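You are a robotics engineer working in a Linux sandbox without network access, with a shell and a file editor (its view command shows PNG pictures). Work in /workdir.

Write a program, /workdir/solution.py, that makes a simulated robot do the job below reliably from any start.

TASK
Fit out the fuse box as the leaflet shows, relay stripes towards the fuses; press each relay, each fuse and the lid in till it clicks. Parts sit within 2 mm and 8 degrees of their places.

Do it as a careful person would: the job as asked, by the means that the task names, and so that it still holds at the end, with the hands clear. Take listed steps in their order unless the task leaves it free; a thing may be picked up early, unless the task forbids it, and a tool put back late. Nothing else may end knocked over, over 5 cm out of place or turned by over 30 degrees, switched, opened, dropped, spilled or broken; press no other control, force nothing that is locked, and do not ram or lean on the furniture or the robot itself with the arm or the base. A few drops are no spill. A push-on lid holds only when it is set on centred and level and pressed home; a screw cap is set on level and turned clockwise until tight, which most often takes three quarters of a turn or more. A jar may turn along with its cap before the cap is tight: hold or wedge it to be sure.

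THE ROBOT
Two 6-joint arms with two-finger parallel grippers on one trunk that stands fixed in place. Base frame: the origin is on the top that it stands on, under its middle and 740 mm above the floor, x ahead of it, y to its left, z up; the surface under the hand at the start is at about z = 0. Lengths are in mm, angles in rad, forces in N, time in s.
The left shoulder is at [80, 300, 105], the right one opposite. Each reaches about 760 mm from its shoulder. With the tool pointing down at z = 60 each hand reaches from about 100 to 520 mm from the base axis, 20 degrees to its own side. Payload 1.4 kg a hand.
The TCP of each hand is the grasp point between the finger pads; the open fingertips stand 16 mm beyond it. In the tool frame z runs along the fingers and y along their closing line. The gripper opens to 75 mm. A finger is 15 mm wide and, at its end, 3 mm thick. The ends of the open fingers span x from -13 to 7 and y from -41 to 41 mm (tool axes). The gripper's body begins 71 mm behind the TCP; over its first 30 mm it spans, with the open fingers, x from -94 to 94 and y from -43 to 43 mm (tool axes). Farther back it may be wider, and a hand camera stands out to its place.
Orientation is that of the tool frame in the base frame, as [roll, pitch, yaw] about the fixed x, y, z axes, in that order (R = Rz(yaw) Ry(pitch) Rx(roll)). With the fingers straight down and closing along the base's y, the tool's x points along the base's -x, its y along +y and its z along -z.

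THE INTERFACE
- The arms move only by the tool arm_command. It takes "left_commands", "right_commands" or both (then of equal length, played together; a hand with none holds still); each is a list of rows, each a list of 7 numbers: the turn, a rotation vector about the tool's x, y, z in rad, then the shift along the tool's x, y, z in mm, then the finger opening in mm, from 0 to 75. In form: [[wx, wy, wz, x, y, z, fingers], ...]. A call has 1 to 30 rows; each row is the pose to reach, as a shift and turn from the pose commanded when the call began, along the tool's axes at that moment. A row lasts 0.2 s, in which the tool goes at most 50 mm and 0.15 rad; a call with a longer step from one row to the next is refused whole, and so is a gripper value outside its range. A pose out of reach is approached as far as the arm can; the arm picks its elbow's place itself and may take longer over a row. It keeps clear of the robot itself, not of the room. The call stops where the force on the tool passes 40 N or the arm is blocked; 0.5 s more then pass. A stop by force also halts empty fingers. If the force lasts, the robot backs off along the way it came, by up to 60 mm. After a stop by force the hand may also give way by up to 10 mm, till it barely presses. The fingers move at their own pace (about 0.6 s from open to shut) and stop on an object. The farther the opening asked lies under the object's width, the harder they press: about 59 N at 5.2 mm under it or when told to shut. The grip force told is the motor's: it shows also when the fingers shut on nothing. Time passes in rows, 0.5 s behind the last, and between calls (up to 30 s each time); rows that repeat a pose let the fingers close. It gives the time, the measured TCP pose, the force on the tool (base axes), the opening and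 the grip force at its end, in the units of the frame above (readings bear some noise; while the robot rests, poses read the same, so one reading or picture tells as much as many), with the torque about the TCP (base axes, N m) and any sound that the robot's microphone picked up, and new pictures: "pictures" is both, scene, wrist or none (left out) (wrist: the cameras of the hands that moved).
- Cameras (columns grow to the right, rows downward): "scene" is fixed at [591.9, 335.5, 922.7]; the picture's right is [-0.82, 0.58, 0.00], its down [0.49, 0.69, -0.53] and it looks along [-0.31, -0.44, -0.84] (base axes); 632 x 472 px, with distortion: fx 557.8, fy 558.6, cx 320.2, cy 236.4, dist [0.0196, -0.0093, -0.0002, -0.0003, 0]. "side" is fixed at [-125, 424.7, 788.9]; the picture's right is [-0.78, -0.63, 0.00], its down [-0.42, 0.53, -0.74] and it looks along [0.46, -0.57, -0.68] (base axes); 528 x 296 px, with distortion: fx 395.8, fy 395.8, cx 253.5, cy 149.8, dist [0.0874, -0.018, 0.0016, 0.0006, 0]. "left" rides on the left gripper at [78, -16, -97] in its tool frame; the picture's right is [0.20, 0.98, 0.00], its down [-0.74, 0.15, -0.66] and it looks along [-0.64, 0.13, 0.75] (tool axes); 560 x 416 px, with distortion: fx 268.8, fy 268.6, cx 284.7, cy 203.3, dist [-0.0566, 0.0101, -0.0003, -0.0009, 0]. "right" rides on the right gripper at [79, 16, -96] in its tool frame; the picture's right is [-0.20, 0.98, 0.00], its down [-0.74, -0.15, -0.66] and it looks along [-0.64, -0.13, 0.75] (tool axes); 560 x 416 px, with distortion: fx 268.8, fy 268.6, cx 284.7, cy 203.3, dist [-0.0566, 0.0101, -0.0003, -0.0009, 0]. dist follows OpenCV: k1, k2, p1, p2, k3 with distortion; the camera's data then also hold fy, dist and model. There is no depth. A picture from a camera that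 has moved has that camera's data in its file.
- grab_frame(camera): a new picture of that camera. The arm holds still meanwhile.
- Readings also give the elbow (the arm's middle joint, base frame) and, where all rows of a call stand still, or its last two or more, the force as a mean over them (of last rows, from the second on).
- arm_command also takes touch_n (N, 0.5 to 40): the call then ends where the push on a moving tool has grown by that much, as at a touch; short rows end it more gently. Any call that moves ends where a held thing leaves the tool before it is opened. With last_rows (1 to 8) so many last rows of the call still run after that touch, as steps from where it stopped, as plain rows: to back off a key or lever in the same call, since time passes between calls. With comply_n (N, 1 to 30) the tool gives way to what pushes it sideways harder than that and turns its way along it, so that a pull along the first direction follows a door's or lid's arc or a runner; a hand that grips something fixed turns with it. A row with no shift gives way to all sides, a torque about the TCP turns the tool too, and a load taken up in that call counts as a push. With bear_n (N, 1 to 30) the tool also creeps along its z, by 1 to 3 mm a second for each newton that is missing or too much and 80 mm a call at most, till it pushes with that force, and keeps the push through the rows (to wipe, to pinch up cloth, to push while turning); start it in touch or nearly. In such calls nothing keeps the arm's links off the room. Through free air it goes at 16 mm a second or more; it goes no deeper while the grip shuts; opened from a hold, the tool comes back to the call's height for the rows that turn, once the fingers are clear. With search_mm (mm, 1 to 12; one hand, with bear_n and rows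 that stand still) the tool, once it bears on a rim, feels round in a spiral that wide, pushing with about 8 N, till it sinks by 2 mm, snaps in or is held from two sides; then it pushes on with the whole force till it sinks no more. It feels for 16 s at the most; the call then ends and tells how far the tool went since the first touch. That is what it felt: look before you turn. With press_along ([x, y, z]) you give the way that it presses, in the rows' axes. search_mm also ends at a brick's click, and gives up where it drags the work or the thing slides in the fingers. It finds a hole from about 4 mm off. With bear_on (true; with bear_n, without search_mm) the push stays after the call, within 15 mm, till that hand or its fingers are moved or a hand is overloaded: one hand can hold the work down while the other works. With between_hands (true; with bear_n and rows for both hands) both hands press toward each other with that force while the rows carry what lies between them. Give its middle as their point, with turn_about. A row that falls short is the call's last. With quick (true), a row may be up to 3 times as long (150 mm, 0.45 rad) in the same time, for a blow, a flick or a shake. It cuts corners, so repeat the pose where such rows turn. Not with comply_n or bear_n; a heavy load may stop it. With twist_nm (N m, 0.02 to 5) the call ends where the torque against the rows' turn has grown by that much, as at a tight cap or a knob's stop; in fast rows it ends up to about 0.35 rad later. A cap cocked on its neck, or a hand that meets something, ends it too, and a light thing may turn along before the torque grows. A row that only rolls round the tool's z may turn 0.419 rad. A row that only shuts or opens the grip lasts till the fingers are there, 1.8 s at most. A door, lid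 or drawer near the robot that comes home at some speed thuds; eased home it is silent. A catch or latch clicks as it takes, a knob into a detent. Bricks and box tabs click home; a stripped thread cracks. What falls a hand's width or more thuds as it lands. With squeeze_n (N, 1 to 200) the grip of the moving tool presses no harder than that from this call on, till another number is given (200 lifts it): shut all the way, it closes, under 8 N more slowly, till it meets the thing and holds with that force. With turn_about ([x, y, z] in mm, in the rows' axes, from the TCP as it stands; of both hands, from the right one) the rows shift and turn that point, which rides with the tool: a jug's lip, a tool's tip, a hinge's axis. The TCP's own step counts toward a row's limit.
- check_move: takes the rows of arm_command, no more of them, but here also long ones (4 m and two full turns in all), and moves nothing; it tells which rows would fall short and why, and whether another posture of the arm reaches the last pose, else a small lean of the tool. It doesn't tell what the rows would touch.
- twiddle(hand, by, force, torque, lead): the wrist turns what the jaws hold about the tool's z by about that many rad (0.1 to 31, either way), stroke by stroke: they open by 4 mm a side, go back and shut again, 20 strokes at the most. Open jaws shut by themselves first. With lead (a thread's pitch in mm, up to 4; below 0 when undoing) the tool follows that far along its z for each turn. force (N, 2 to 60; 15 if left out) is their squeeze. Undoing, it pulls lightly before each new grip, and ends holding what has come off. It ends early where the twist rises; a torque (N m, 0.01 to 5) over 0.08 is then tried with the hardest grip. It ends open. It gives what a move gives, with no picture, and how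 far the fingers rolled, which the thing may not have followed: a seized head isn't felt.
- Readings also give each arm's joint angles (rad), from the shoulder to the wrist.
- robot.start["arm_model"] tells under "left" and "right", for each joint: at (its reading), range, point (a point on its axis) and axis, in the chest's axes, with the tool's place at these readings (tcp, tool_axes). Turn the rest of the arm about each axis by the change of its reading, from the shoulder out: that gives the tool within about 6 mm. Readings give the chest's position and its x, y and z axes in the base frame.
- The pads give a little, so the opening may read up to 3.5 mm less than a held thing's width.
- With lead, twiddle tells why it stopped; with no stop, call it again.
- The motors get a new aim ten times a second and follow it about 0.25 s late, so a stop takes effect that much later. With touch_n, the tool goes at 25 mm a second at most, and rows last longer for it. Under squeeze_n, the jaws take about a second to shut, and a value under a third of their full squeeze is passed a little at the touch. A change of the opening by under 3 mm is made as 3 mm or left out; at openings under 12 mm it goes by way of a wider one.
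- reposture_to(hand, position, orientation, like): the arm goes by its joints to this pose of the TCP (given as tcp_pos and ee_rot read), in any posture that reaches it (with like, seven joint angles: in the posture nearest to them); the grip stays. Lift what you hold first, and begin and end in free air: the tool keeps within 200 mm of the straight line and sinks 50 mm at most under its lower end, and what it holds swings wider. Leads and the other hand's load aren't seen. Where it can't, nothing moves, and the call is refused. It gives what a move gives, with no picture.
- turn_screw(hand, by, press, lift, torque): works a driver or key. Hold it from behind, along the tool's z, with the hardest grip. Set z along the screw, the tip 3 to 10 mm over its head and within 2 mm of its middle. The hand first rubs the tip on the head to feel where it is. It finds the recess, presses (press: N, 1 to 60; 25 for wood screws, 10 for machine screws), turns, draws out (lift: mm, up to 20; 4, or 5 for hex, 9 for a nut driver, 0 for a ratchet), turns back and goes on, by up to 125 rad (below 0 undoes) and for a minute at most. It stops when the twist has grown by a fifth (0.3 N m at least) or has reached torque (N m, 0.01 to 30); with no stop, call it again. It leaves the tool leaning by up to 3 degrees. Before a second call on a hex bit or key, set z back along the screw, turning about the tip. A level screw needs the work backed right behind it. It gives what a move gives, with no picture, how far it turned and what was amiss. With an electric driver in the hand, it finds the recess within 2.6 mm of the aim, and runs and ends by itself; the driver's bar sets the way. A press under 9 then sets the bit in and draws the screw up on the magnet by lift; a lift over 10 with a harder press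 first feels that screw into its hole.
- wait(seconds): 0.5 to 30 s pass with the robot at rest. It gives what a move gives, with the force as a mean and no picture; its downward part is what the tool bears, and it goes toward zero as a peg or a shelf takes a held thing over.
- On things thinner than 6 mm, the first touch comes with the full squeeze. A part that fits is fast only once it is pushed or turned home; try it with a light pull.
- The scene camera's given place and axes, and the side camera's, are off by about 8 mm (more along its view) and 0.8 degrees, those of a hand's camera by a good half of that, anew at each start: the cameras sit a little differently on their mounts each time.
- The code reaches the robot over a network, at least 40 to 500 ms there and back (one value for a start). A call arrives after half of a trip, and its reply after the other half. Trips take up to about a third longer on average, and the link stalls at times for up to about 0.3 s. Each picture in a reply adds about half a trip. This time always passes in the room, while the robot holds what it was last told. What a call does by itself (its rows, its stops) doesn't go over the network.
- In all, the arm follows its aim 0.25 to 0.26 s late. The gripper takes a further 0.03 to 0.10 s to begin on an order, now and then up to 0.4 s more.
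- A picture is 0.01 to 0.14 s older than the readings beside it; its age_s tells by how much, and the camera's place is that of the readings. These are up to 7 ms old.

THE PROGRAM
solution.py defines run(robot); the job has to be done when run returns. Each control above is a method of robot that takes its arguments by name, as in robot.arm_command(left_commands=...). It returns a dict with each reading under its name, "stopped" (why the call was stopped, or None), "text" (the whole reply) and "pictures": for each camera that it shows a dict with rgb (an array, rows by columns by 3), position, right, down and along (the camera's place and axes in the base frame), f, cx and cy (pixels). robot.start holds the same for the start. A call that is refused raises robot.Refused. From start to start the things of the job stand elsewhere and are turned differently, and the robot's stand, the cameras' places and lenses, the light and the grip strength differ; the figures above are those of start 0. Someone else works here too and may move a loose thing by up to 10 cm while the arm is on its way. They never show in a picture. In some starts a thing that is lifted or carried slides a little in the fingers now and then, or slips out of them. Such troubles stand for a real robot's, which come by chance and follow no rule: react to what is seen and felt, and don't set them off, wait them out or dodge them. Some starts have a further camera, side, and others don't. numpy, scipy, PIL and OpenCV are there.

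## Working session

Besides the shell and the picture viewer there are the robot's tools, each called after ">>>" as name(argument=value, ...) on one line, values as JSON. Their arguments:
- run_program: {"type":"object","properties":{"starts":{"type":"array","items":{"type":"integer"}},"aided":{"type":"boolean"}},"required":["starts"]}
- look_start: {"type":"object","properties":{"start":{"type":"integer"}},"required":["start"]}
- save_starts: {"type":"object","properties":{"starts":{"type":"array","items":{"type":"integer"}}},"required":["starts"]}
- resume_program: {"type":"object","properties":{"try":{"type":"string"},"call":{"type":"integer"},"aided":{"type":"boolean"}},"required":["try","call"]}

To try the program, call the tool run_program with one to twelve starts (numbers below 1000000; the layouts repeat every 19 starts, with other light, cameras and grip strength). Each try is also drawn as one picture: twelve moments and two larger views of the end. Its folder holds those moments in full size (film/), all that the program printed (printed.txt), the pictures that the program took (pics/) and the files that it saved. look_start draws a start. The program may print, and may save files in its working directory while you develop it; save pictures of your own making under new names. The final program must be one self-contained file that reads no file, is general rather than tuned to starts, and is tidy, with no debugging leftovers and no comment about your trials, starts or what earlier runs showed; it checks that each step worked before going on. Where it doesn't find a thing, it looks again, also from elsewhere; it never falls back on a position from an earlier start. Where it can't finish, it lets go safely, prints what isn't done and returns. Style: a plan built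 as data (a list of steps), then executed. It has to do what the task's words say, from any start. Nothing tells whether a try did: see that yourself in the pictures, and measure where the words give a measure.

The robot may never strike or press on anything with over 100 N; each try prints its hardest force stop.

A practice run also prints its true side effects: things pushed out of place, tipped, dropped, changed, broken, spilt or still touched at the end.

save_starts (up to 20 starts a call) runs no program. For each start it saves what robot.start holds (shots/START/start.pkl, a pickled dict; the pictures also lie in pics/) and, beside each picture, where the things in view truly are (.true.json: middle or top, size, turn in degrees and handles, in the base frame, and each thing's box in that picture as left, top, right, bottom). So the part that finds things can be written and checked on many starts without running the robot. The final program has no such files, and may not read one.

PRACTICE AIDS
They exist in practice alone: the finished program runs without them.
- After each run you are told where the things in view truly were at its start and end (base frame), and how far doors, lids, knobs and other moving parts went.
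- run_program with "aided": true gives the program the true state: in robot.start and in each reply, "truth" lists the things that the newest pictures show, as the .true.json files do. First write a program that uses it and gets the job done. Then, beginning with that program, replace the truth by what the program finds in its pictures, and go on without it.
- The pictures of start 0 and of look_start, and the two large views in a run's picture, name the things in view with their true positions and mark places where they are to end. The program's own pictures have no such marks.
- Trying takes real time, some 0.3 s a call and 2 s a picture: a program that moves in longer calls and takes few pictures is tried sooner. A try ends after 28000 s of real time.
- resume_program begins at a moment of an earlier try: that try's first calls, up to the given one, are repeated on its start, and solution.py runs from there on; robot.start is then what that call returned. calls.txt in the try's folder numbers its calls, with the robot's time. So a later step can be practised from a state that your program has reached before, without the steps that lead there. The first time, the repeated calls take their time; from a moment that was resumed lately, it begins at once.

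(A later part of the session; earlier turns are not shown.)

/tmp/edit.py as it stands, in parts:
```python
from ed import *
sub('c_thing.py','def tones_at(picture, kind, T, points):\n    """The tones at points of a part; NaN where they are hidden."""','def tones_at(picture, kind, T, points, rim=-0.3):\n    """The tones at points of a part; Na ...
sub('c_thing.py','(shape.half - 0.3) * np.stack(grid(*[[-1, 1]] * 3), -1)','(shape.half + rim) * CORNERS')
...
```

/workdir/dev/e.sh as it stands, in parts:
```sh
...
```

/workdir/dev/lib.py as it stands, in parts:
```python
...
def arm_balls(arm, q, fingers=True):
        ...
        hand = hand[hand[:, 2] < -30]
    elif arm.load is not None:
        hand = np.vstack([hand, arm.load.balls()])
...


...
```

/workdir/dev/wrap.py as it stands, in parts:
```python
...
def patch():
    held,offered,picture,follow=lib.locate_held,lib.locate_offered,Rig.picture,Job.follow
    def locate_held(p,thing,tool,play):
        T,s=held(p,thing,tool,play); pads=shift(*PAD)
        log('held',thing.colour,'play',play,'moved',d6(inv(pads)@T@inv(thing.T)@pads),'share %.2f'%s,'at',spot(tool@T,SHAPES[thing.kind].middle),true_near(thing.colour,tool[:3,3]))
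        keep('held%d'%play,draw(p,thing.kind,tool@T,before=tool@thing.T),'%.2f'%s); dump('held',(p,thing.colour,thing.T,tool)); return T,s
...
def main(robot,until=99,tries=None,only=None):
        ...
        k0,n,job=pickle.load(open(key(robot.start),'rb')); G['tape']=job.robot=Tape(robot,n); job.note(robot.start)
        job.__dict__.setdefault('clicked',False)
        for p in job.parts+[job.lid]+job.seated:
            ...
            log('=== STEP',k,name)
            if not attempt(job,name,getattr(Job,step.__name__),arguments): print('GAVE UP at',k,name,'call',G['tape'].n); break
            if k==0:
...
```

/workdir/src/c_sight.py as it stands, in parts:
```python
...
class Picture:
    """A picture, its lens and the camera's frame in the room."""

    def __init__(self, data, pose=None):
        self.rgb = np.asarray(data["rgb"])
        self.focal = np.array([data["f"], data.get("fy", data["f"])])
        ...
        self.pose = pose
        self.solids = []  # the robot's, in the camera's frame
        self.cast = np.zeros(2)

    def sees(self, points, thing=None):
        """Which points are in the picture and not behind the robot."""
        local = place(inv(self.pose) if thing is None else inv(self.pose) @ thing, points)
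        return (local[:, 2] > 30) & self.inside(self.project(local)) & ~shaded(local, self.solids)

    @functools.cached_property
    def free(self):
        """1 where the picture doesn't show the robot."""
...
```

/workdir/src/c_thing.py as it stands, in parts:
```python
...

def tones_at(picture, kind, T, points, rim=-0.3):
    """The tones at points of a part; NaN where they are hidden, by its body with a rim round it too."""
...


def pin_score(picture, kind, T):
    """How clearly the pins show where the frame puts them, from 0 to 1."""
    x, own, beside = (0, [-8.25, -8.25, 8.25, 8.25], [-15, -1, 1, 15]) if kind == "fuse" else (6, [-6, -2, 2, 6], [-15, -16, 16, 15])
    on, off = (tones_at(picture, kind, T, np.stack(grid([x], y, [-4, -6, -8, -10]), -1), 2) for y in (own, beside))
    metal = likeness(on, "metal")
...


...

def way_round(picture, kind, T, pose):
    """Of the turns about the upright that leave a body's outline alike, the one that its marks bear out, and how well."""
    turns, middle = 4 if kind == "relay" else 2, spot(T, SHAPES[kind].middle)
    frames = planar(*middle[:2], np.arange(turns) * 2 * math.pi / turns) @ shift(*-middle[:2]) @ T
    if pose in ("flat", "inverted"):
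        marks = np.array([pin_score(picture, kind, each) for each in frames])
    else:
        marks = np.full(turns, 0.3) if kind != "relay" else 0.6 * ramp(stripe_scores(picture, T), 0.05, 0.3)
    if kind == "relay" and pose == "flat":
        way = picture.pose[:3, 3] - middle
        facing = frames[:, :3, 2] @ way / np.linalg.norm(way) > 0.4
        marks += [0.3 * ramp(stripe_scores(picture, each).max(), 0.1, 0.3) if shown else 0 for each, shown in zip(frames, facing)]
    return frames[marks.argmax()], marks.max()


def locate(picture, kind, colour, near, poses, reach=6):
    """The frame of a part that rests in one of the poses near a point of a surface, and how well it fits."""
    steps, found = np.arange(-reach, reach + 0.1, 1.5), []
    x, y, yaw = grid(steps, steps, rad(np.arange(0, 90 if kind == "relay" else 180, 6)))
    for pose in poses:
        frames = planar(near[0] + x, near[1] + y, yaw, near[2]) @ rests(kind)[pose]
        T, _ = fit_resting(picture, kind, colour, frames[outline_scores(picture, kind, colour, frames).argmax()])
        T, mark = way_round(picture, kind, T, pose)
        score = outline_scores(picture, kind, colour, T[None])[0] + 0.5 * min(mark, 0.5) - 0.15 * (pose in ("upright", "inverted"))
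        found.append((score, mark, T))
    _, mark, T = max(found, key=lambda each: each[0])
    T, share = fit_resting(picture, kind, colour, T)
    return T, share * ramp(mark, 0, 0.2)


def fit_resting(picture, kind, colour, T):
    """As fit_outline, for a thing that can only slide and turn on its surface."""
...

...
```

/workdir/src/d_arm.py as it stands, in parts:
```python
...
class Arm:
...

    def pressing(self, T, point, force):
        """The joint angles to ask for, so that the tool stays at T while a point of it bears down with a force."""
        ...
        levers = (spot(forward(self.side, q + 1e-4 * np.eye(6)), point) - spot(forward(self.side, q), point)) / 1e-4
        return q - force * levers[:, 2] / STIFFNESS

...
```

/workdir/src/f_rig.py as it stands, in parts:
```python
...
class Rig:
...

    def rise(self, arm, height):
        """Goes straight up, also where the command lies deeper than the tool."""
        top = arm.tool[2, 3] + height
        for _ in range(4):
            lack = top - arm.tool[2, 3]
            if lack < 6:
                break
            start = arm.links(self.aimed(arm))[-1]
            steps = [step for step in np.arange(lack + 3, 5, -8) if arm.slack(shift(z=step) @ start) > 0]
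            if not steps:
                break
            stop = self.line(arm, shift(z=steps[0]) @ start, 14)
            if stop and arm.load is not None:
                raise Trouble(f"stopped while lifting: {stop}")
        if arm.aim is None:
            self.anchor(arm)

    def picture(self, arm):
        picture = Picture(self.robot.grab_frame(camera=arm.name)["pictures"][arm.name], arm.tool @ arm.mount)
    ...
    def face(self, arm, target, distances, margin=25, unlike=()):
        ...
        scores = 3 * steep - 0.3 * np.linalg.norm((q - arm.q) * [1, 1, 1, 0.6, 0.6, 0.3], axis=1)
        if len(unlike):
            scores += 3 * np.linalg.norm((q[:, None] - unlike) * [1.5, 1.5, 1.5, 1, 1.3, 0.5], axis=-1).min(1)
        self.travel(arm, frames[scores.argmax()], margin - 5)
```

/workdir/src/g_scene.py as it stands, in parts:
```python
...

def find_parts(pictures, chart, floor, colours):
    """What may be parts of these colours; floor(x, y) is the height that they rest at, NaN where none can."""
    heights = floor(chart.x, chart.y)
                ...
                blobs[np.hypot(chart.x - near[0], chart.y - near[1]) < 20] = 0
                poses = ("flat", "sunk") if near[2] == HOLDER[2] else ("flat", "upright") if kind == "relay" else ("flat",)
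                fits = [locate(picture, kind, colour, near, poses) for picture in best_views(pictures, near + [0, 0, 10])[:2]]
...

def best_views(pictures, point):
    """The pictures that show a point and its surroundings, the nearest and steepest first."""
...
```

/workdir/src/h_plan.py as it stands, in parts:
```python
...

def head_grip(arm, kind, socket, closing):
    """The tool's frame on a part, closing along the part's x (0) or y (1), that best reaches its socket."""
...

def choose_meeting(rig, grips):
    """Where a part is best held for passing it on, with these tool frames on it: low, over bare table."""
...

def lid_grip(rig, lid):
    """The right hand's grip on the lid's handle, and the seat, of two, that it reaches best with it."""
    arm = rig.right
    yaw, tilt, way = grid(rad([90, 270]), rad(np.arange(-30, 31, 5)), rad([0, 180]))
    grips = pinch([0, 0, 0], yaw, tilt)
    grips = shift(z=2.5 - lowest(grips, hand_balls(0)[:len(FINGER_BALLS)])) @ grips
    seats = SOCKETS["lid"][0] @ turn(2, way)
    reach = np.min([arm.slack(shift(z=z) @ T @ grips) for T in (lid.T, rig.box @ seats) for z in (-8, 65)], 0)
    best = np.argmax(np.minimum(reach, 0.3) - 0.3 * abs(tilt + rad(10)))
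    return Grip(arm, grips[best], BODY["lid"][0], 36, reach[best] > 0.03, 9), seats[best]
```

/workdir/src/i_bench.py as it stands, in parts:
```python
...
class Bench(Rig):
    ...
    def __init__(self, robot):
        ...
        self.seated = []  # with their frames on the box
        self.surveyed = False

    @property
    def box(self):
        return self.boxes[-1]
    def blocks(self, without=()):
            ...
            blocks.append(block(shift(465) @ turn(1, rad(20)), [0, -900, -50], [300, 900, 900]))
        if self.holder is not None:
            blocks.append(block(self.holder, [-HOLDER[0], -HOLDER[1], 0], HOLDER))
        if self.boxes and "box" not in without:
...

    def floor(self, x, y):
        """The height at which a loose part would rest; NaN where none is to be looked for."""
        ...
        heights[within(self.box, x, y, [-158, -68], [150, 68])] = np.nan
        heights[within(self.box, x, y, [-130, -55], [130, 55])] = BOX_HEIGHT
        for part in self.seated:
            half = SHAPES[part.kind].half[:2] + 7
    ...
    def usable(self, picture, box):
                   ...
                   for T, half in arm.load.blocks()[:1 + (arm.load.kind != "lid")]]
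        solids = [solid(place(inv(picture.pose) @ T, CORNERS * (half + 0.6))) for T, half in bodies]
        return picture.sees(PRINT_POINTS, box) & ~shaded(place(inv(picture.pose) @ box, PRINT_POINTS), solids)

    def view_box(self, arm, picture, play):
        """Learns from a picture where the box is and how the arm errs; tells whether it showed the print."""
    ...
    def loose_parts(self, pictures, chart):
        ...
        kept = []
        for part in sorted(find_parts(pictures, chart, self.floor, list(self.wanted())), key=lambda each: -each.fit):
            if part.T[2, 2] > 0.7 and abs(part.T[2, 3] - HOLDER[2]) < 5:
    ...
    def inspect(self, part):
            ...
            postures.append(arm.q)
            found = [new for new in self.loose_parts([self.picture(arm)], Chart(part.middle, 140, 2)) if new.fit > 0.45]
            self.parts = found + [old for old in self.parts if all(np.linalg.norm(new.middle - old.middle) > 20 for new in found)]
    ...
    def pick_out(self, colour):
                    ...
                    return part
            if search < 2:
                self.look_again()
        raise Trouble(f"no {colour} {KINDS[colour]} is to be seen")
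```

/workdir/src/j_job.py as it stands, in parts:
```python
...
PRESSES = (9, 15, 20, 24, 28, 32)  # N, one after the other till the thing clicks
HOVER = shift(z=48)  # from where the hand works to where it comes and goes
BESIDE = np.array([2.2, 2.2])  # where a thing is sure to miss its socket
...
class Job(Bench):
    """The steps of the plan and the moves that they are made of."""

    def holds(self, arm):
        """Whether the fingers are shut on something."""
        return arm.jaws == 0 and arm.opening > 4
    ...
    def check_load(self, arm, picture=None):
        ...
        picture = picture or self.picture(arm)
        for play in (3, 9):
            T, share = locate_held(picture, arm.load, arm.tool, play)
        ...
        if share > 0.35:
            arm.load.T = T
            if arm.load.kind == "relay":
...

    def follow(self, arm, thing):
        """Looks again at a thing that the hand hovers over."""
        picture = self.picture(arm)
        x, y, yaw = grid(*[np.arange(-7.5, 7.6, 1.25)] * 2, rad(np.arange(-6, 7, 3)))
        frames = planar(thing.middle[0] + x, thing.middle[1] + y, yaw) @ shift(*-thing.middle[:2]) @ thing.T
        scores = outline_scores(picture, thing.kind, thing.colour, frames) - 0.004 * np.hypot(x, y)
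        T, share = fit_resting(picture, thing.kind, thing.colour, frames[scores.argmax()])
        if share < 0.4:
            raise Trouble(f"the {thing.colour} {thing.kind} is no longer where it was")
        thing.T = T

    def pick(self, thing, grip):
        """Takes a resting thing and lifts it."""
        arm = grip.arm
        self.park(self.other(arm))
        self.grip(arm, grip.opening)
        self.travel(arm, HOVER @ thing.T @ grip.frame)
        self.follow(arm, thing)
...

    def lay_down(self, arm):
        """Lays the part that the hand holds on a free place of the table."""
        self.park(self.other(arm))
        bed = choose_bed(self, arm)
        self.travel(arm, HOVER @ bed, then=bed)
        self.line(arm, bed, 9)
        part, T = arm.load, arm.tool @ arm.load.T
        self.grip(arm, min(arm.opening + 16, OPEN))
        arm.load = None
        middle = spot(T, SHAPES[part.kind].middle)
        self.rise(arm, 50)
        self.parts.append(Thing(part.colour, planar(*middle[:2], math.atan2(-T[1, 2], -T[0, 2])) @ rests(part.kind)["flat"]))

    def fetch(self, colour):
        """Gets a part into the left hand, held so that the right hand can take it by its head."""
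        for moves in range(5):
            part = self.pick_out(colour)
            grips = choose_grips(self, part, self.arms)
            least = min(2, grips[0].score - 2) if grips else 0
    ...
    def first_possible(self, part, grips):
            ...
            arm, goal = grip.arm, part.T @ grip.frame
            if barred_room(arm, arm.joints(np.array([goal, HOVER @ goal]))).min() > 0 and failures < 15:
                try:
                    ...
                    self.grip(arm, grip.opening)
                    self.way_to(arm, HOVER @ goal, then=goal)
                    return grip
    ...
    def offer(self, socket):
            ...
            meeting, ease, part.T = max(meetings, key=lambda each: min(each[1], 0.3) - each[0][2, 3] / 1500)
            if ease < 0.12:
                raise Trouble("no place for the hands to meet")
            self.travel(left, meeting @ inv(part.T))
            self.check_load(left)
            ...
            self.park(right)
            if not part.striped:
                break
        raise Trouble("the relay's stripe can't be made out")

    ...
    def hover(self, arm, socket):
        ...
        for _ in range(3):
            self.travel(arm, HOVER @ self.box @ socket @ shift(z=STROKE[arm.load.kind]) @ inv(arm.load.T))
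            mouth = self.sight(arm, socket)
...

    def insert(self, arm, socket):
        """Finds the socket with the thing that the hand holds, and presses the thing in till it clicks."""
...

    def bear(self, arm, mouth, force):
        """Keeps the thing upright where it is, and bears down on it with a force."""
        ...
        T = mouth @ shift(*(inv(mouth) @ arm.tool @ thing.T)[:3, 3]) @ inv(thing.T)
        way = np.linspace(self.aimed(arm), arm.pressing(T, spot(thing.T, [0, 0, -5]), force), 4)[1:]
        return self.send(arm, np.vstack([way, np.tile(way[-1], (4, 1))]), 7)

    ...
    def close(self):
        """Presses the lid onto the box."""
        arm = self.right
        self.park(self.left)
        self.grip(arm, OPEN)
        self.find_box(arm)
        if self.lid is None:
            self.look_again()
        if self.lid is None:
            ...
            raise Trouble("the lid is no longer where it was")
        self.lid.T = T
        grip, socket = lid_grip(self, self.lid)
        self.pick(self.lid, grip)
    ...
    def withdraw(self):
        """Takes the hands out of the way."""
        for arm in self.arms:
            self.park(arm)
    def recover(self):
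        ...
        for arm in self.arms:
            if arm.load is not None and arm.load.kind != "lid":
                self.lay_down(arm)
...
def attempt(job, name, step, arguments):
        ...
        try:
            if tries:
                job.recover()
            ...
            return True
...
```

```bash
cd /workdir; dev/e.sh <<'E'
between('c_thing.py','def tones_at','def pin_score','''def tones_at(picture, kind, T, points, beside=False):
    """The tones at points of a part; NaN where they are hidden, or not seen `beside` its body."""
    shape, seen = SHAPES[kind], inv(picture.pose) @ T
    body = solid(place(seen, shape.middle + (shape.half - 0.3) * CORNERS))
    shown = picture.sees(points, T) & ~shaded(place(seen, points) * (2 if beside else 1), [body])
    return np.where(shown[:, None], sample(picture.tones, picture.pixels(points, T)[None])[0], np.nan)


''')
sub('c_thing.py','[-4, -6, -8, -10]), -1), 2)','[-4, -6, -8, -10]), -1), True)')
E
python3 /tmp/t.py | head -8
```

```text
-0.01 029_start1/d/0280 white 0 [0.23 0.   0.   0.24] [0.37 0.   0.   0.13] [ 0.29 -0.53 -0.29  0.53] 0.78
0.08 029_start1/d/0419 teal 1 [0.2  0.28 0.   0.  ] [0.   0.   0.05 0.  ] [-0.4   0.01  0.4  -0.01] 0.48
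0.17 029_start1/d/0530 teal 0 [0.4  0.17 0.05 0.22] [0.09 0.   0.   0.09] [ 0.3 -0.5 -0.3  0.5] 1.0
0.23 029_start1/d/0436 teal 0 [0.52 0.29 0.01 0.16] [0.32 0.06 0.   0.  ] [ 0.25  0.47 -0.25 -0.47] 0.92
0.31 029_start3/d/0124 grey 0 [0.36 0.   0.06 0.02] [0.   0.   0.02 0.03] [-0.19 -0.08  0.19  0.08] 0.72
0.33 029_start1/d/0533 teal 0 [0.33 0.   0.   0.  ] [0.   0.   0.03 0.03] [-0.11 -0.15  0.11  0.15] 0.79
0.40 029_start0/d/0226 white 0 [0.46 0.06 0.   0.  ] [0.   0.   0.22 0.06] [-0.15 -0.16  0.15  0.16] 0.62
0.45 029_start1/d/0432 teal 0 [0.45 0.   0.   0.  ] [0.49 0.08 0.   0.  ] [ 0.32  0.39 -0.32 -0.39] 0.88
```

```bash
cd /workdir; dev/e.sh <<'E'
between('c_thing.py','def way_round','def fit_resting','''def way_round(picture, kind, T, pose):
    """Of the turns about the upright that leave a body's outline alike, the one that its marks bear out, and how clearly."""
    if pose == "inverted" or pose != "flat" and kind != "relay":
        return T, 0.3
    turns, middle = 4 if kind == "relay" else 2, spot(T, SHAPES[kind].middle)
    frames = planar(*middle[:2], np.arange(turns) * 2 * math.pi / turns) @ shift(*-middle[:2]) @ T
    if pose != "flat":
        marks = 0.6 * ramp(stripe_scores(picture, T), 0.05, 0.3)
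    else:
        marks = np.array([pin_score(picture, kind, each) for each in frames])
        way = picture.pose[:3, 3] - middle
        for k in np.flatnonzero((frames[:, :3, 2] @ way > 0.25 * np.linalg.norm(way)) & (kind == "relay")):
            marks[k] += 0.15 * ramp(stripe_scores(picture, frames[k]).max(), 0.15, 0.35)
    return frames[marks.argmax()], marks.max() - np.sort(marks)[-2]


def locate(picture, kind, colour, near, poses, reach=6):
    """The frame of a part that rests in one of the poses near a point of a surface, and how well it fits."""
    steps, found = np.arange(-reach, reach + 0.1, 1.5), []
    x, y, yaw = grid(steps, steps, rad(np.arange(0, 90 if kind == "relay" else 180, 6)))
    for pose in poses:
        frames = planar(near[0] + x, near[1] + y, yaw, near[2]) @ rests(kind)[pose]
        T, _ = fit_resting(picture, kind, colour, frames[outline_scores(picture, kind, colour, frames).argmax()])
        T, mark = way_round(picture, kind, T, pose)
        found.append((outline_scores(picture, kind, colour, T[None])[0] + 0.5 * min(mark, 0.5), mark, T))
    _, mark, T = max(found, key=lambda each: each[0])
    T, share = fit_resting(picture, kind, colour, T)
    return T, share * ramp(mark, 0, 0.2)


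''')
sub('g_scene.py','def find_parts(pictures, chart, floor, colours):\n    """What may be parts of these colours; floor(x, y) is the height that they rest at, NaN where none can."""',
 'def find_parts(pictures, chart, floor, colours, tumbled):\n    """What may be parts of these colours; floor(x, y) is the height that they rest at, NaN where none can.\n\n    Only where one may have `tumbled` is it taken to stand on its head or its pins.\n    """')
between('g_scene.py','                poses = ("flat", "sunk")','def best_views','''                views = best_views(pictures, near + [0, 0, 10])[:2]
                fits = [locate(picture, kind, colour, near, ("flat", "sunk")[:1 + (near[2] == HOLDER[2])]) for picture in views]
                if tumbled and all(share < 0.25 for _, share in fits):
                    fits = [locate(picture, kind, colour, near, ("inverted", "upright")[:1 + (kind == "relay")]) for picture in views]
                    fits = [(T, share - 0.2) for T, share in fits]
                if fits:
                    yield Thing(colour, max(fits, key=lambda each: each[1])[0], np.mean([share for _, share in fits]))


''')
sub('i_bench.py','list(self.wanted())), key','list(self.wanted()), self.upset), key')
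sub('i_bench.py','''        self.surveyed = False

    @property''','''        self.surveyed = False
        self.upset = False  # whether there has been trouble in this step, so that a part may have fallen

    @property''')
sub('i_bench.py','''        heights[within(self.box, x, y, [-130, -55], [130, 55])] = BOX_HEIGHT\n''','''        heights[within(self.box, x, y, [-130, -55], [130, 55])] = BOX_HEIGHT if self.upset else np.nan\n''')

# screens: things that hide others
sub('c_sight.py','''        self.solids = []  # the robot's, in the camera's frame\n''','''        self.solids = []  # the robot's, in the camera's frame
        self.screens = []  # those of other things\n''')
sub('c_sight.py','''"""Which points are in the picture and not behind the robot."""''','''"""Which points are in the picture and not behind the robot or a screen."""''')
sub('c_sight.py','~shaded(local, self.solids)\n','~shaded(local, self.solids + self.screens)\n')
sub('c_sight.py','''    @functools.cached_property
    def free''','''    def screen(self, blocks, rim):
        """Takes it that these blocks, each with a rim round it, hide what is behind them."""
        self.screens = [solid(place(inv(self.pose) @ T, CORNERS * np.maximum(half + rim, 0.2))) for T, half in blocks]
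        return self

    @functools.cached_property
    def free''')
between('i_bench.py','        solids = [solid(place(inv(picture.pose) @ T, CORNERS','    def view_box','''        return copy.copy(picture).screen(bodies, 0.6).sees(PRINT_POINTS, box)

''')
between('i_bench.py','        if self.holder is not None:\n            blocks.append(block(self.holder','    def floor','''        return blocks + self.stands() + self.loose(without)

    def stands(self):
        """The blocks of the holder, and of the box with what is in it."""
        blocks = [] if self.holder is None else [block(self.holder, [-HOLDER[0], -HOLDER[1], 0], HOLDER)]
        if self.boxes:
            blocks += [block(self.box, [-x, -y, -BOX_HEIGHT], [x, y, z]) for x, y, z in ((135, 60, 0), (150, 68, -43))]
            blocks += [block(self.box, [-150, -15, -BOX_HEIGHT], [0, 15, -8])]
            blocks += [(self.box @ T, half) for part in self.seated for T, half in part.blocks()[:1 + (part.kind == "lid")]]
        return blocks

    def loose(self, without):
        return [b for thing in self.parts + [self.lid] if thing is not None and thing not in without for b in thing.blocks()]

''')
sub('i_bench.py','self.loose_parts([self.picture(arm)], Chart(part.middle, 140, 2))','self.loose_parts([self.picture(arm).screen(self.stands(), -1.5)], Chart(part.middle, 140, 2))')
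between('j_job.py','    def follow','    def pick(','''    def follow(self, arm, thing):
        """Looks again at a thing that the hand hovers over, if enough of it can be seen from there."""
        picture, shape = self.picture(arm).screen(self.stands() + self.loose((thing, self.lid)), -1.5), SHAPES[thing.kind]
        shown, shares = picture.sees(shape.points + 0.5 * shape.signs * [1, 0, 1], thing.T), shape.outline(picture, thing.T)[2]
        if shares @ shown < 0.4 * shares.sum():
            return
        x, y, yaw = grid(*[np.arange(-7.5, 7.6, 1.25)] * 2, rad(np.arange(-6, 7, 3)))
        frames = planar(thing.middle[0] + x, thing.middle[1] + y, yaw) @ shift(*-thing.middle[:2]) @ thing.T
        scores = outline_scores(picture, thing.kind, thing.colour, frames, shown) - 0.008 * np.hypot(x, y)
        T, share = fit_resting(picture, thing.kind, thing.colour, frames[scores.argmax()])
        if share < 0.3:
            raise Trouble(f"the {thing.colour} {thing.kind} is no longer where it was")
        thing.T = T

''')
sub('f_rig.py','''        if len(unlike):
            scores +=''','''        scores += np.random.default_rng(self.routes).normal(0, 0.08, len(scores))
        if len(unlike):
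            scores +=''')
# leaning hover
sub('d_arm.py','    def pressing(','''    def over(self, T, height):
        """The frame T raised, and leaned about the pads as far as the joints need that."""
        lean, way = grid(rad(np.arange(0, 16, 2.5)), rad(np.arange(0, 360, 30)))
        leans = turn(2, way) @ turn(1, lean) @ turn(2, -way)
        frames = shift(*spot(T, PAD) + [0, 0, height]) @ leans @ shift(*-spot(T, PAD)) @ T
        return frames[np.argmax(np.minimum(self.slack(frames), 0.07) - 0.1 * lean)]

    def pressing(''')
sub('d_arm.py','        return q - force * levers[:, 2] / STIFFNESS','        return q - force * levers[:, 2] / STIFFNESS')
between('f_rig.py','    def rise(','    def picture(','''    def rise(self, arm, height):
        """Goes up, at first straight, also where the command lies deeper than the tool."""
        bottom = arm.tool[2, 3]
        for _ in range(4):
            lack = bottom + height - arm.tool[2, 3]
            start = arm.links(self.aimed(arm))[-1]
            steps = [step for step in np.arange(lack + 3, 5, -6) if arm.slack(shift(z=step) @ start) > 0.03]
            goal = shift(z=steps[0]) @ start if steps else arm.over(start, lack + 3)
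            if lack < 6 or arm.slack(goal) < 0:
                break
            if self.line(arm, goal, 14) and arm.load is not None and arm.tool[2, 3] < bottom + 20:
                raise Trouble(f"the {arm.load.colour} {arm.load.kind} can't be lifted")
        if arm.aim is None:
            self.anchor(arm)

''')
between('h_plan.py','def head_grip','def choose_meeting','''def pressing_reach(arm, T, grips):
    """How far the joints stay from their limits while a thing is brought to the frame T and pressed home, with each grip."""
    pressed = np.array([arm.pressing(T @ grip, spot(inv(grip), [0, 0, -5]), 25) for grip in grips])
    return np.min([slack(pressed) + 0.05] + [arm.slack(shift(z=z) @ T @ grips) for z in (-8, 35)], 0)


def head_grip(arm, kind, socket, closing):
    """The tool's frame on a part, closing along the part's x (0) or y (1), that best reaches its socket."""
    yaw, tilt = grid(rad(np.array([90, 270]) - 90 * closing), rad(np.arange(-30, 11, 5)))
    grips = pinch([0, 0, BODY[kind][2] - 9], yaw, tilt)
    reach = pressing_reach(arm, socket, grips)
    if reach.max() < 0:
        raise Trouble("the socket is out of reach")
    return grips[np.argmax(np.where(reach > 0, np.minimum(reach, 0.3) - 0.5 * abs(tilt + rad(14)), -9))]


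''')
between('h_plan.py','def lid_grip',None,'''def lid_grip(rig, lid):
    """The right hand's grip on the lid's handle, and the seat, of two, that it reaches best with it."""
    arm = rig.right
    yaw, tilt = grid(rad([90, 270]), rad(np.arange(-30, 31, 5)))
    grips = pinch([0, 0, 0], yaw, tilt)
    grips = shift(z=2.5 - lowest(grips, hand_balls(0)[:len(FINGER_BALLS)])) @ grips
    seats = SOCKETS["lid"][0] @ turn(2, [0, math.pi])
    taking = np.minimum(arm.slack(lid.T @ grips), arm.slack(shift(z=35) @ lid.T @ grips))
    reach = np.array([np.minimum(taking, pressing_reach(arm, rig.box @ seat, grips)) for seat in seats])
    way, best = np.unravel_index(np.argmax(np.minimum(reach, 0.3) - 0.3 * abs(tilt + rad(10))), reach.shape)
    return Grip(arm, grips[best], BODY["lid"][0], 36, True, 9), seats[way]
''')
sub('j_job.py','HOVER = shift(z=48)  # from','HOVER = 48.0  # from')
sub('j_job.py','self.travel(arm, HOVER @ thing.T @ grip.frame)','self.travel(arm, arm.over(thing.T @ grip.frame, HOVER))')
sub('j_job.py','self.travel(arm, HOVER @ bed, then=bed)','self.travel(arm, arm.over(bed, HOVER), then=bed)')
sub('j_job.py','''            if barred_room(arm, arm.joints(np.array([goal, HOVER @ goal]))).min() > 0 and failures < 15:''','''            if barred_room(arm, arm.joints(shift(z=[0, HOVER]) @ goal)).min() > 0 and failures < 15:''')
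sub('j_job.py','self.way_to(arm, HOVER @ goal, then=goal)','self.way_to(arm, arm.over(goal, HOVER), then=goal)')
sub('j_job.py','self.travel(arm, HOVER @ self.box @ socket @ shift(z=STROKE[arm.load.kind]) @ inv(arm.load.T))','self.travel(arm, arm.over(self.box @ socket @ inv(arm.load.T), STROKE[arm.load.kind] + HOVER))')
between('j_job.py','        for play in (3, 9):','            arm.load.T = T','''        T, share = locate_held(picture, arm.load, arm.tool)
        if share > 0.35:
''')
sub('j_job.py','''        way = np.linspace(self.aimed(arm), arm.pressing(T, spot(thing.T, [0, 0, -5]), force), 4)[1:]
        return self.send(arm, np.vstack([way, np.tile(way[-1], (4, 1))]), 7)''','''        start, goal = self.aimed(arm), arm.pressing(T, spot(thing.T, [0, 0, -5]), force)
        way = np.linspace(start, np.clip(goal, JOINT_LOW, JOINT_HIGH), 4 + int(abs(goal - start).max() / 0.1))[1:]
        return self.send(arm, np.vstack([way, np.tile(way[-1], (4, 1))]), 7)''')
sub('dev/wrap.py','''    def locate_held(p,thing,tool,play):
        T,s=held(p,thing,tool,play)''','''    def locate_held(p,thing,tool,play=0):
        T,s=held(p,thing,tool)''')
sub('dev/wrap.py',"'play',play,","")
E
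python3 dev/t_loc.py 029,028,027 relay; python3 dev/t_loc.py 029,028,027 fuse
```

```text
Traceback (most recent call last):
  File "/workdir/dev/t_loc.py", line 14, in <module>
    if np.abs(C[:2]-corner-140).max()>100 or not best_views([p],C): continue
                                                 ~~~~~~~~~~^^^^^^^
  File "/workdir/dev/lib.py", line 1336, in best_views
    ways = [(picture.pose[:3, 3] - point, picture) for picture in pictures if picture.sees(around).all()]
                                                                              ~~~~~~~~~~~~^^^^^^^^
  File "/workdir/dev/lib.py", line 203, in sees
    return (local[:, 2] > 30) & self.inside(self.project(local)) & ~shaded(local, self.solids + self.screens)
                                                                                                ^^^^^^^^^^^^
AttributeError: 'Picture' object has no attribute 'screens'. Did you mean: 'screen'?
Traceback (most recent call last):
  File "/workdir/dev/t_loc.py", line 14, in <module>
    if np.abs(C[:2]-corner-140).max()>100 or not best_views([p],C): continue
                                                 ~~~~~~~~~~^^^^^^^
  File "/workdir/dev/lib.py", line 1336, in best_views
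    ways = [(picture.pose[:3, 3] - point, picture) for picture in pictures if picture.sees(around).all()]
                                                                              ~~~~~~~~~~~~^^^^^^^^
  File "/workdir/dev/lib.py", line 203, in sees
    return (local[:, 2] > 30) & self.inside(self.project(local)) & ~shaded(local, self.solids + self.screens)
                                                                                                ^^^^^^^^^^^^
AttributeError: 'Picture' object has no attribute 'screens'. Did you mean: 'screen'?
```

```bash
cd /workdir; dev/e.sh <<'E'
sub('c_sight.py','''        self.screens = []  # those of other things\n''','')
sub('c_sight.py','''    """A picture, its lens and the camera's frame in the room."""
''','''    """A picture, its lens and the camera's frame in the room."""

    screens = []  # the solids of things that may hide others
''')
sub('g_scene.py','("inverted", "upright")[:1 + (kind == "relay")]','("inverted", "upright")')
between('j_job.py','    def insert(','    def bear(','''    def first_touch(self, arm, socket):
        """Sets the thing down beside its socket; gives what feel does."""
        mouth = self.hover(arm, socket)
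        for _ in range(3):
            self.peck(arm, mouth, BESIDE)
            stands, mouth = self.height(arm, mouth) > -2.5, self.feel(arm, socket)
            if stands:
                break
        return mouth

    def insert(self, arm, socket):
        """Finds the socket with the thing that the hand holds, and presses the thing in till it clicks."""
        thing, self.clicked = arm.load, False
        for _ in range(2):
            search, mouth = Search(thing.kind), self.first_touch(arm, socket)
            for _ in range(PECKS):
                aim = search.best()
                self.peck(arm, mouth, aim)
                if self.press(arm, mouth):
                    break
                mouth = self.feel(arm, socket)
                search.missed(aim, (inv(mouth) @ arm.tool @ thing.T)[:2, 3])
            for _ in range(2):
                if not self.clicked and self.height(arm, mouth) < -5:  # it is jammed, and a fresh grip frees it
                    self.grip(arm, arm.opening + 8)
                    self.grip(arm, 0)
                    self.press(arm, mouth)
            if self.clicked:
                return
            self.rise(arm, 45)
        raise Trouble(f"the {thing.colour} {thing.kind} doesn't go in")

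''')
between('j_job.py','    def lay_down','    def fetch','''    def lay_down(self, arm):
        """Lays the part that the hand holds on a free place of the table, or the lid where it was."""
        self.park(self.other(arm))
        thing = arm.load
        bed = self.lid_rest @ inv(thing.T) if thing.kind == "lid" else choose_bed(self, arm)
        self.travel(arm, arm.over(bed, HOVER), then=bed)
        self.line(arm, bed, 9)
        T = arm.tool @ thing.T
        self.grip(arm, min(arm.opening + 16, OPEN))
        arm.load = None
        if thing.kind == "lid":
            self.lid = Thing(thing.colour, self.lid_rest)
        else:
            ground = planar(*spot(T, SHAPES[thing.kind].middle)[:2], math.atan2(-T[1, 2], -T[0, 2]))
            self.parts.append(Thing(thing.colour, ground @ rests(thing.kind)["flat"]))
        self.rise(arm, 50)

''')
sub('j_job.py','''    """The steps of the plan and the moves that they are made of."""
''','''    """The steps of the plan and the moves that they are made of."""

    lid_rest = None  # the frame from which the lid was taken
''')
sub('j_job.py','''        self.lid.T = T
        grip, socket''','''        self.lid.T = self.lid_rest = T
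        grip, socket''')
sub('j_job.py','''        arm = self.right
        self.park(self.left)
        self.grip(arm, OPEN)
''','''        arm = self.right
        if any(part.kind == "lid" for part in self.seated):
            return
        self.park(self.left)
        self.grip(arm, OPEN)
''')
sub('j_job.py','if arm.load is not None and arm.load.kind != "lid":','if arm.load is not None:')
sub('j_job.py','''        """Takes the hands out of the way."""
        for arm''','''        """Takes the hands out of the way, empty."""
        self.recover()
        for arm''')
sub('j_job.py','''        try:
            if tries:
                job.recover()''','''        job.upset = tries > 0
        try:
            if job.upset:
                job.recover()''')
sub('j_job.py','''            if ease < 0.12:
                raise Trouble("no place for the hands to meet")
''','''            if ease < 0.15 - 0.03 * tries:
                self.routes += 1
                continue
''')
sub('j_job.py','''        for _ in range(4):
            closing''','''        for tries in range(5):
            closing''')
sub('j_job.py','''            if not part.striped:
                break
        raise Trouble("the relay's stripe can't be made out")''','''            if not part.striped:
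                raise Trouble("the relay's stripe can't be made out")
        raise Trouble("no place for the hands to meet")''')
sub('i_bench.py','''            if search < 2:
                self.look_again()''','''            if search < 2:
                self.upset = self.upset or search > 0
                self.look_again()''')
sub('dev/wrap.py',"job.__dict__.setdefault('clicked',False)","job.__dict__.setdefault('clicked',False); job.upset=False")
sub('dev/wrap.py',"print('GAVE UP at',k,name,'call',G['tape'].n); break","print('GAVE UP at',k,name,'call',G['tape'].n); attempt(job,'letting go',Job.withdraw,()); break")
E
python3 dev/t_loc.py 029,028,027 relay; python3 dev/t_loc.py 029,028,027 fuse; grep -n "no place" -B22 runs/029_start0/log.txt | cut -c1-170 | tail -30
```

```text
35 bad 0 low 2 2
37 bad 0 low 1 1
82:  80  185.0        TROUBLE no place to look from
83-  80  185.0      face right [ 305. -505.    0.] (250 300 350) 25
84-  82  187.9      face right [135. 305.   0.] (250 300 350) 25
85-  84  194.8      face right [ 505. -125.    0.] (250 300 350) 25
86-  86  199.2      face right [  55. -185.    0.] (250 300 350) 25
87:  86  199.2        TROUBLE no place to look from
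--
226- 212  475.0      park right
227- 213  477.9      pick <white [386.2  58.3  32.9] z[ 0. -0.  1.] fit1.00> <grip left w28 o42 ready0 s6.9>
228- 213  477.9        park right
229- 215  484.0        follow moved [ 0.  -0.  -0.2  2.4 -0.3 -0. ] <white [385.9  55.9  32.9] z[ 0. -0.  1.] fit1.00> true white relay [387.  58.  28.]
230- 217  492.7        shut left <white [385.9  55.9  32.9] z[ 0. -0.  1.] fit1.00> [  0.    0.  -90.5 385.9  55.9  19.9] 28.00
231- 220  496.1        held white play 3 moved [-0.1 -0.4  0.3  0.5  0.3 -1.3] share 0.92 at [385.6  58.5  86. ] true white relay [385.  59.  80.]
232- 220  496.1      lay_down left
233- 220  496.1        park right
234- 224  508.5      pick_out white
235- 224  508.5        inspect <white [440.7 261.4  14. ] z[-0.  1.  0.] fit1.00>
236- 224  508.5          park right
237- 224  508.5          face left [440.7 261.4  14. ] (170 200 240) 20 ()
238- 226  510.3          -> <white [440.7 264.2  13.4] z[ 0.4  0.9 -0. ] fit0.63>
239- 226  510.3        -> <white [440.7 264.2  13.4] z[ 0.4  0.9 -0. ] fit0.63>
240- 226  510.3      park right
241- 227  512.9      pick <white [440.7 264.2  13.4] z[ 0.4  0.9 -0. ] fit0.63> <grip left w28 o42 ready1 s6.6>
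242- 227  512.9        park right
243- 229  519.6        follow moved [ 0.  -0.   0.  -0.2  0.7 -0.2] <white [441.3 263.8  13.1] z[ 0.4  0.9 -0. ] fit0.63> true white relay [438. 259.  14.]
244- 231  528.4        shut left <white [441.3 263.8  13.1] z[ 0.4  0.9 -0. ] fit0.63> [-86.5 -56.3 -86.5 436.  251.9  13.1] 28.00
245- 234  532.2        held white play 3 moved [ 0.3 -0.2 -0.   0.2 -0.1  0.2] share 0.81 at [439.9 263.9  66.7] true white relay [437. 259.  69.]
246- 234  532.2    hand_over [  0.   0.   0. -31.  30.   0.]
247- 234  532.2      offer [  0.   0.   0. -31.  30.   0.]
248: 235  534.1        TROUBLE no place for the hands to meet
```

```bash
cd /workdir; ls runs/029_start0/d/*state*; cat > dev/t_meet.py <<'E'
import sys,pickle,glob; sys.path.insert(0,'/workdir/dev')
from lib import *
import lib,wrap,time
np.set_printoptions(precision=2,suppress=True,linewidth=200)
k,n,job=pickle.load(open(glob.glob('/workdir/runs/029_start0/d/*state2.pkl')[0],'rb'))
part=Thing('white',planar(300,200,0)@rests('relay')['flat'])
job.left.jaws=job.left.opening=28; job.right.jaws=job.right.opening=43
for way,tilt in [(0,t) for t in (-45,-35,-25,-12,0,12,22,32)]+[(180,t) for t in (-45,-35,-25,-12,0,12,22,32)]:
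    F=pinch(spot(part.T,[0,0,6]),rad(way),rad(tilt)); headward=F[:3,0]@part.T[:3,2]>0
    if not(tilt>-15 if headward else tilt<-20): continue
    job.left.load=Thing('white',inv(F)@part.T); out=[]; t0=time.time()
    for y in (90,270):
        for t in (-30,-15,10):
            g=pinch([0,0,17],rad(y),rad(t)); out.append(choose_meeting(job,(inv(job.left.load.T),g))[1])
    print(way,tilt,headward,np.array(out),'%.1f'%((time.time()-t0)/6))
E
python3 dev/t_meet.py
```

```text
runs/029_start0/d/0087_state1.pkl
runs/029_start0/d/0207_state2.pkl
runs/029_start0/d/0278_state3.pkl
runs/029_start0/d/0324_state4.pkl
runs/029_start0/d/0385_state5.pkl
runs/029_start0/d/0427_state6.pkl
runs/029_start0/d/0470_state7.pkl
runs/029_start0/d/0530_state8.pkl
runs/029_start0/d/0746_state9.pkl
runs/029_start0/d/0792_state10.pkl
runs/029_start0/d/0935_state11.pkl
0 -12 True [0.32 0.36 0.36 0.39 0.35 0.36] 0.6
0 0 True [0.37 0.36 0.35 0.38 0.39 0.29] 0.6
0 12 True [0.36 0.37 0.35 0.39 0.34 0.32] 0.5
0 22 True [0.34 0.34 0.37 0.37 0.36 0.29] 0.6
0 32 True [0.29 0.35 0.35 0.36 0.38 0.36] 0.6
180 -45 False [0.23 0.34 0.35 0.29 0.37 0.36] 0.6
180 -35 False [0.29 0.36 0.35 0.27 0.3  0.34] 0.6
180 -25 False [0.32 0.35 0.37 0.28 0.32 0.35] 0.6
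```

```bash
cd /workdir; cat > solution.py <<'E'
import sys
sys.path.insert(0,'/workdir/dev')
import wrap
def run(robot): wrap.main(robot,tries=3,only=[13,14])
E
```

```text
(no output)
```

>>> run_program(starts=[18,14], aided=true)

```text
start 18: the program ran to its end; ended at 552 s after 247 calls; force stops 0; side effects: none; picture: runs/030_start18/film.png
truly, at the start (base frame, mm): fuse box middle [270.0, -60.0, 25.0], turned -40.0 degrees; red fuse middle [188.0, 407.0, 4.0], turned -156.0 degrees; yellow fuse middle [585.0, 248.0, 4.0], turned 152.0 degrees; green fuse middle [463.0, 39.0, 4.0], turned 66.0 degrees; blue fuse middle [261.0, 391.0, 4.0], turned -135.0 degrees; yellow fuse middle [412.0, 364.0, 4.0], turned -53.0 degrees; orange fuse middle [324.0, 262.0, 24.0], turned 90.0 degrees; green fuse middle [324.0, 217.0, 24.0], turned 90.0 degrees; red fuse middle [480.0, 106.0, 4.0], turned -81.0 degrees; grey relay middle [387.0, 272.0, 28.0], turned 90.0 degrees; white relay middle [387.0, 208.0, 28.0], turned 90.0 degrees; grey relay middle [394.0, 119.0, 14.0], turned 173.0 degrees; teal relay middle [497.0, 322.0, 14.0], turned 84.0 degrees; clear lid middle [311.0, -355.0, 40.0], turned 155.0 degrees; lid board middle [355.0, -308.0, 5.0], turned -88.0 degrees; fuse and relay board middle [354.0, 240.0, 10.0], turned -90.0 degrees
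truly, at the end (base frame, mm): fuse box middle [270.0, -60.0, 25.0], turned -40.0 degrees; red fuse middle [188.0, 407.0, 4.0], turned -156.0 degrees; yellow fuse middle [585.0, 248.0, 4.0], turned 152.0 degrees; green fuse middle [463.0, 39.0, 4.0], turned 66.0 degrees; blue fuse middle [261.0, 391.0, 4.0], turned -135.0 degrees; yellow fuse middle [412.0, 364.0, 4.0], turned -53.0 degrees; orange fuse middle [324.0, 262.0, 24.0], turned 90.0 degrees; green fuse middle [324.0, 217.0, 24.0], turned 90.0 degrees; red fuse middle [480.0, 106.0, 4.0], turned -81.0 degrees; grey relay middle [387.0, 272.0, 28.0], turned 90.0 degrees; white relay middle [387.0, 208.0, 28.0], turned 90.0 degrees; grey relay middle [394.0, 119.0, 14.0], turned 173.0 degrees; teal relay middle [497.0, 322.0, 14.0], turned 84.0 degrees; clear lid middle [270.0, -60.0, 71.0], turned 140.0 degrees; lid board middle [355.0, -308.0, 5.0], turned -88.0 degrees; red plug middle [257.0, 572.0, 8.0], turned 0.0 degrees
lid: the lid is no longer where it was
reached 15 call 247 t 552 cpu 61

start 14: the program ran to its end; ended at 260 s after 124 calls; force stops 0; side effects: none; picture: runs/030_start14/film.png
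truly, at the start (base frame, mm): fuse box middle [336.0, -155.0, 25.0], turned 14.0 degrees; red fuse middle [272.0, -13.0, 4.0], turned -162.0 degrees; yellow fuse middle [434.0, 282.0, 4.0], turned -75.0 degrees; green fuse middle [500.0, 158.0, 4.0], turned 89.0 degrees; blue fuse middle [158.0, 223.0, 4.0], turned -116.0 degrees; yellow fuse middle [587.0, 231.0, 4.0], turned -125.0 degrees; orange fuse middle [314.0, 160.0, 24.0], turned 89.0 degrees; green fuse middle [314.0, 115.0, 24.0], turned 89.0 degrees; red fuse middle [315.0, 288.0, 4.0], turned -171.0 degrees; grey relay middle [377.0, 169.0, 28.0], turned 89.0 degrees; white relay middle [377.0, 105.0, 28.0], turned 89.0 degrees; grey relay middle [547.0, 126.0, 14.0], turned -60.0 degrees; teal relay middle [448.0, -8.0, 14.0], turned -159.0 degrees; clear lid middle [382.0, -424.0, 40.0], turned 70.0 degrees; lid board middle [312.0, -390.0, 5.0], turned -98.0 degrees; fuse and relay board middle [344.0, 138.0, 10.0], turned -91.0 degrees
truly, at the end (base frame, mm): fuse box middle [336.0, -155.0, 25.0], turned 14.0 degrees; red fuse middle [272.0, -13.0, 4.0], turned -162.0 degrees; yellow fuse middle [434.0, 282.0, 4.0], turned -75.0 degrees; green fuse middle [500.0, 158.0, 4.0], turned 89.0 degrees; blue fuse middle [158.0, 223.0, 4.0], turned -116.0 degrees; yellow fuse middle [587.0, 231.0, 4.0], turned -125.0 degrees; orange fuse middle [314.0, 160.0, 24.0], turned 89.0 degrees; green fuse middle [314.0, 115.0, 24.0], turned 89.0 degrees; red fuse middle [315.0, 288.0, 4.0], turned -171.0 degrees; grey relay middle [377.0, 169.0, 28.0], turned 89.0 degrees; white relay middle [377.0, 105.0, 28.0], turned 89.0 degrees; grey relay middle [547.0, 126.0, 14.0], turned -60.0 degrees; teal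 relay middle [448.0, -8.0, 14.0], turned -159.0 degrees; clear lid middle [336.0, -155.0, 71.0], turned -166.0 degrees; red plug middle [257.0, 472.0, 8.0], turned 0.0 degrees; lid board middle [312.0, -390.0, 5.0], turned -98.0 degrees
reached 15 call 124 t 260 cpu 40
```

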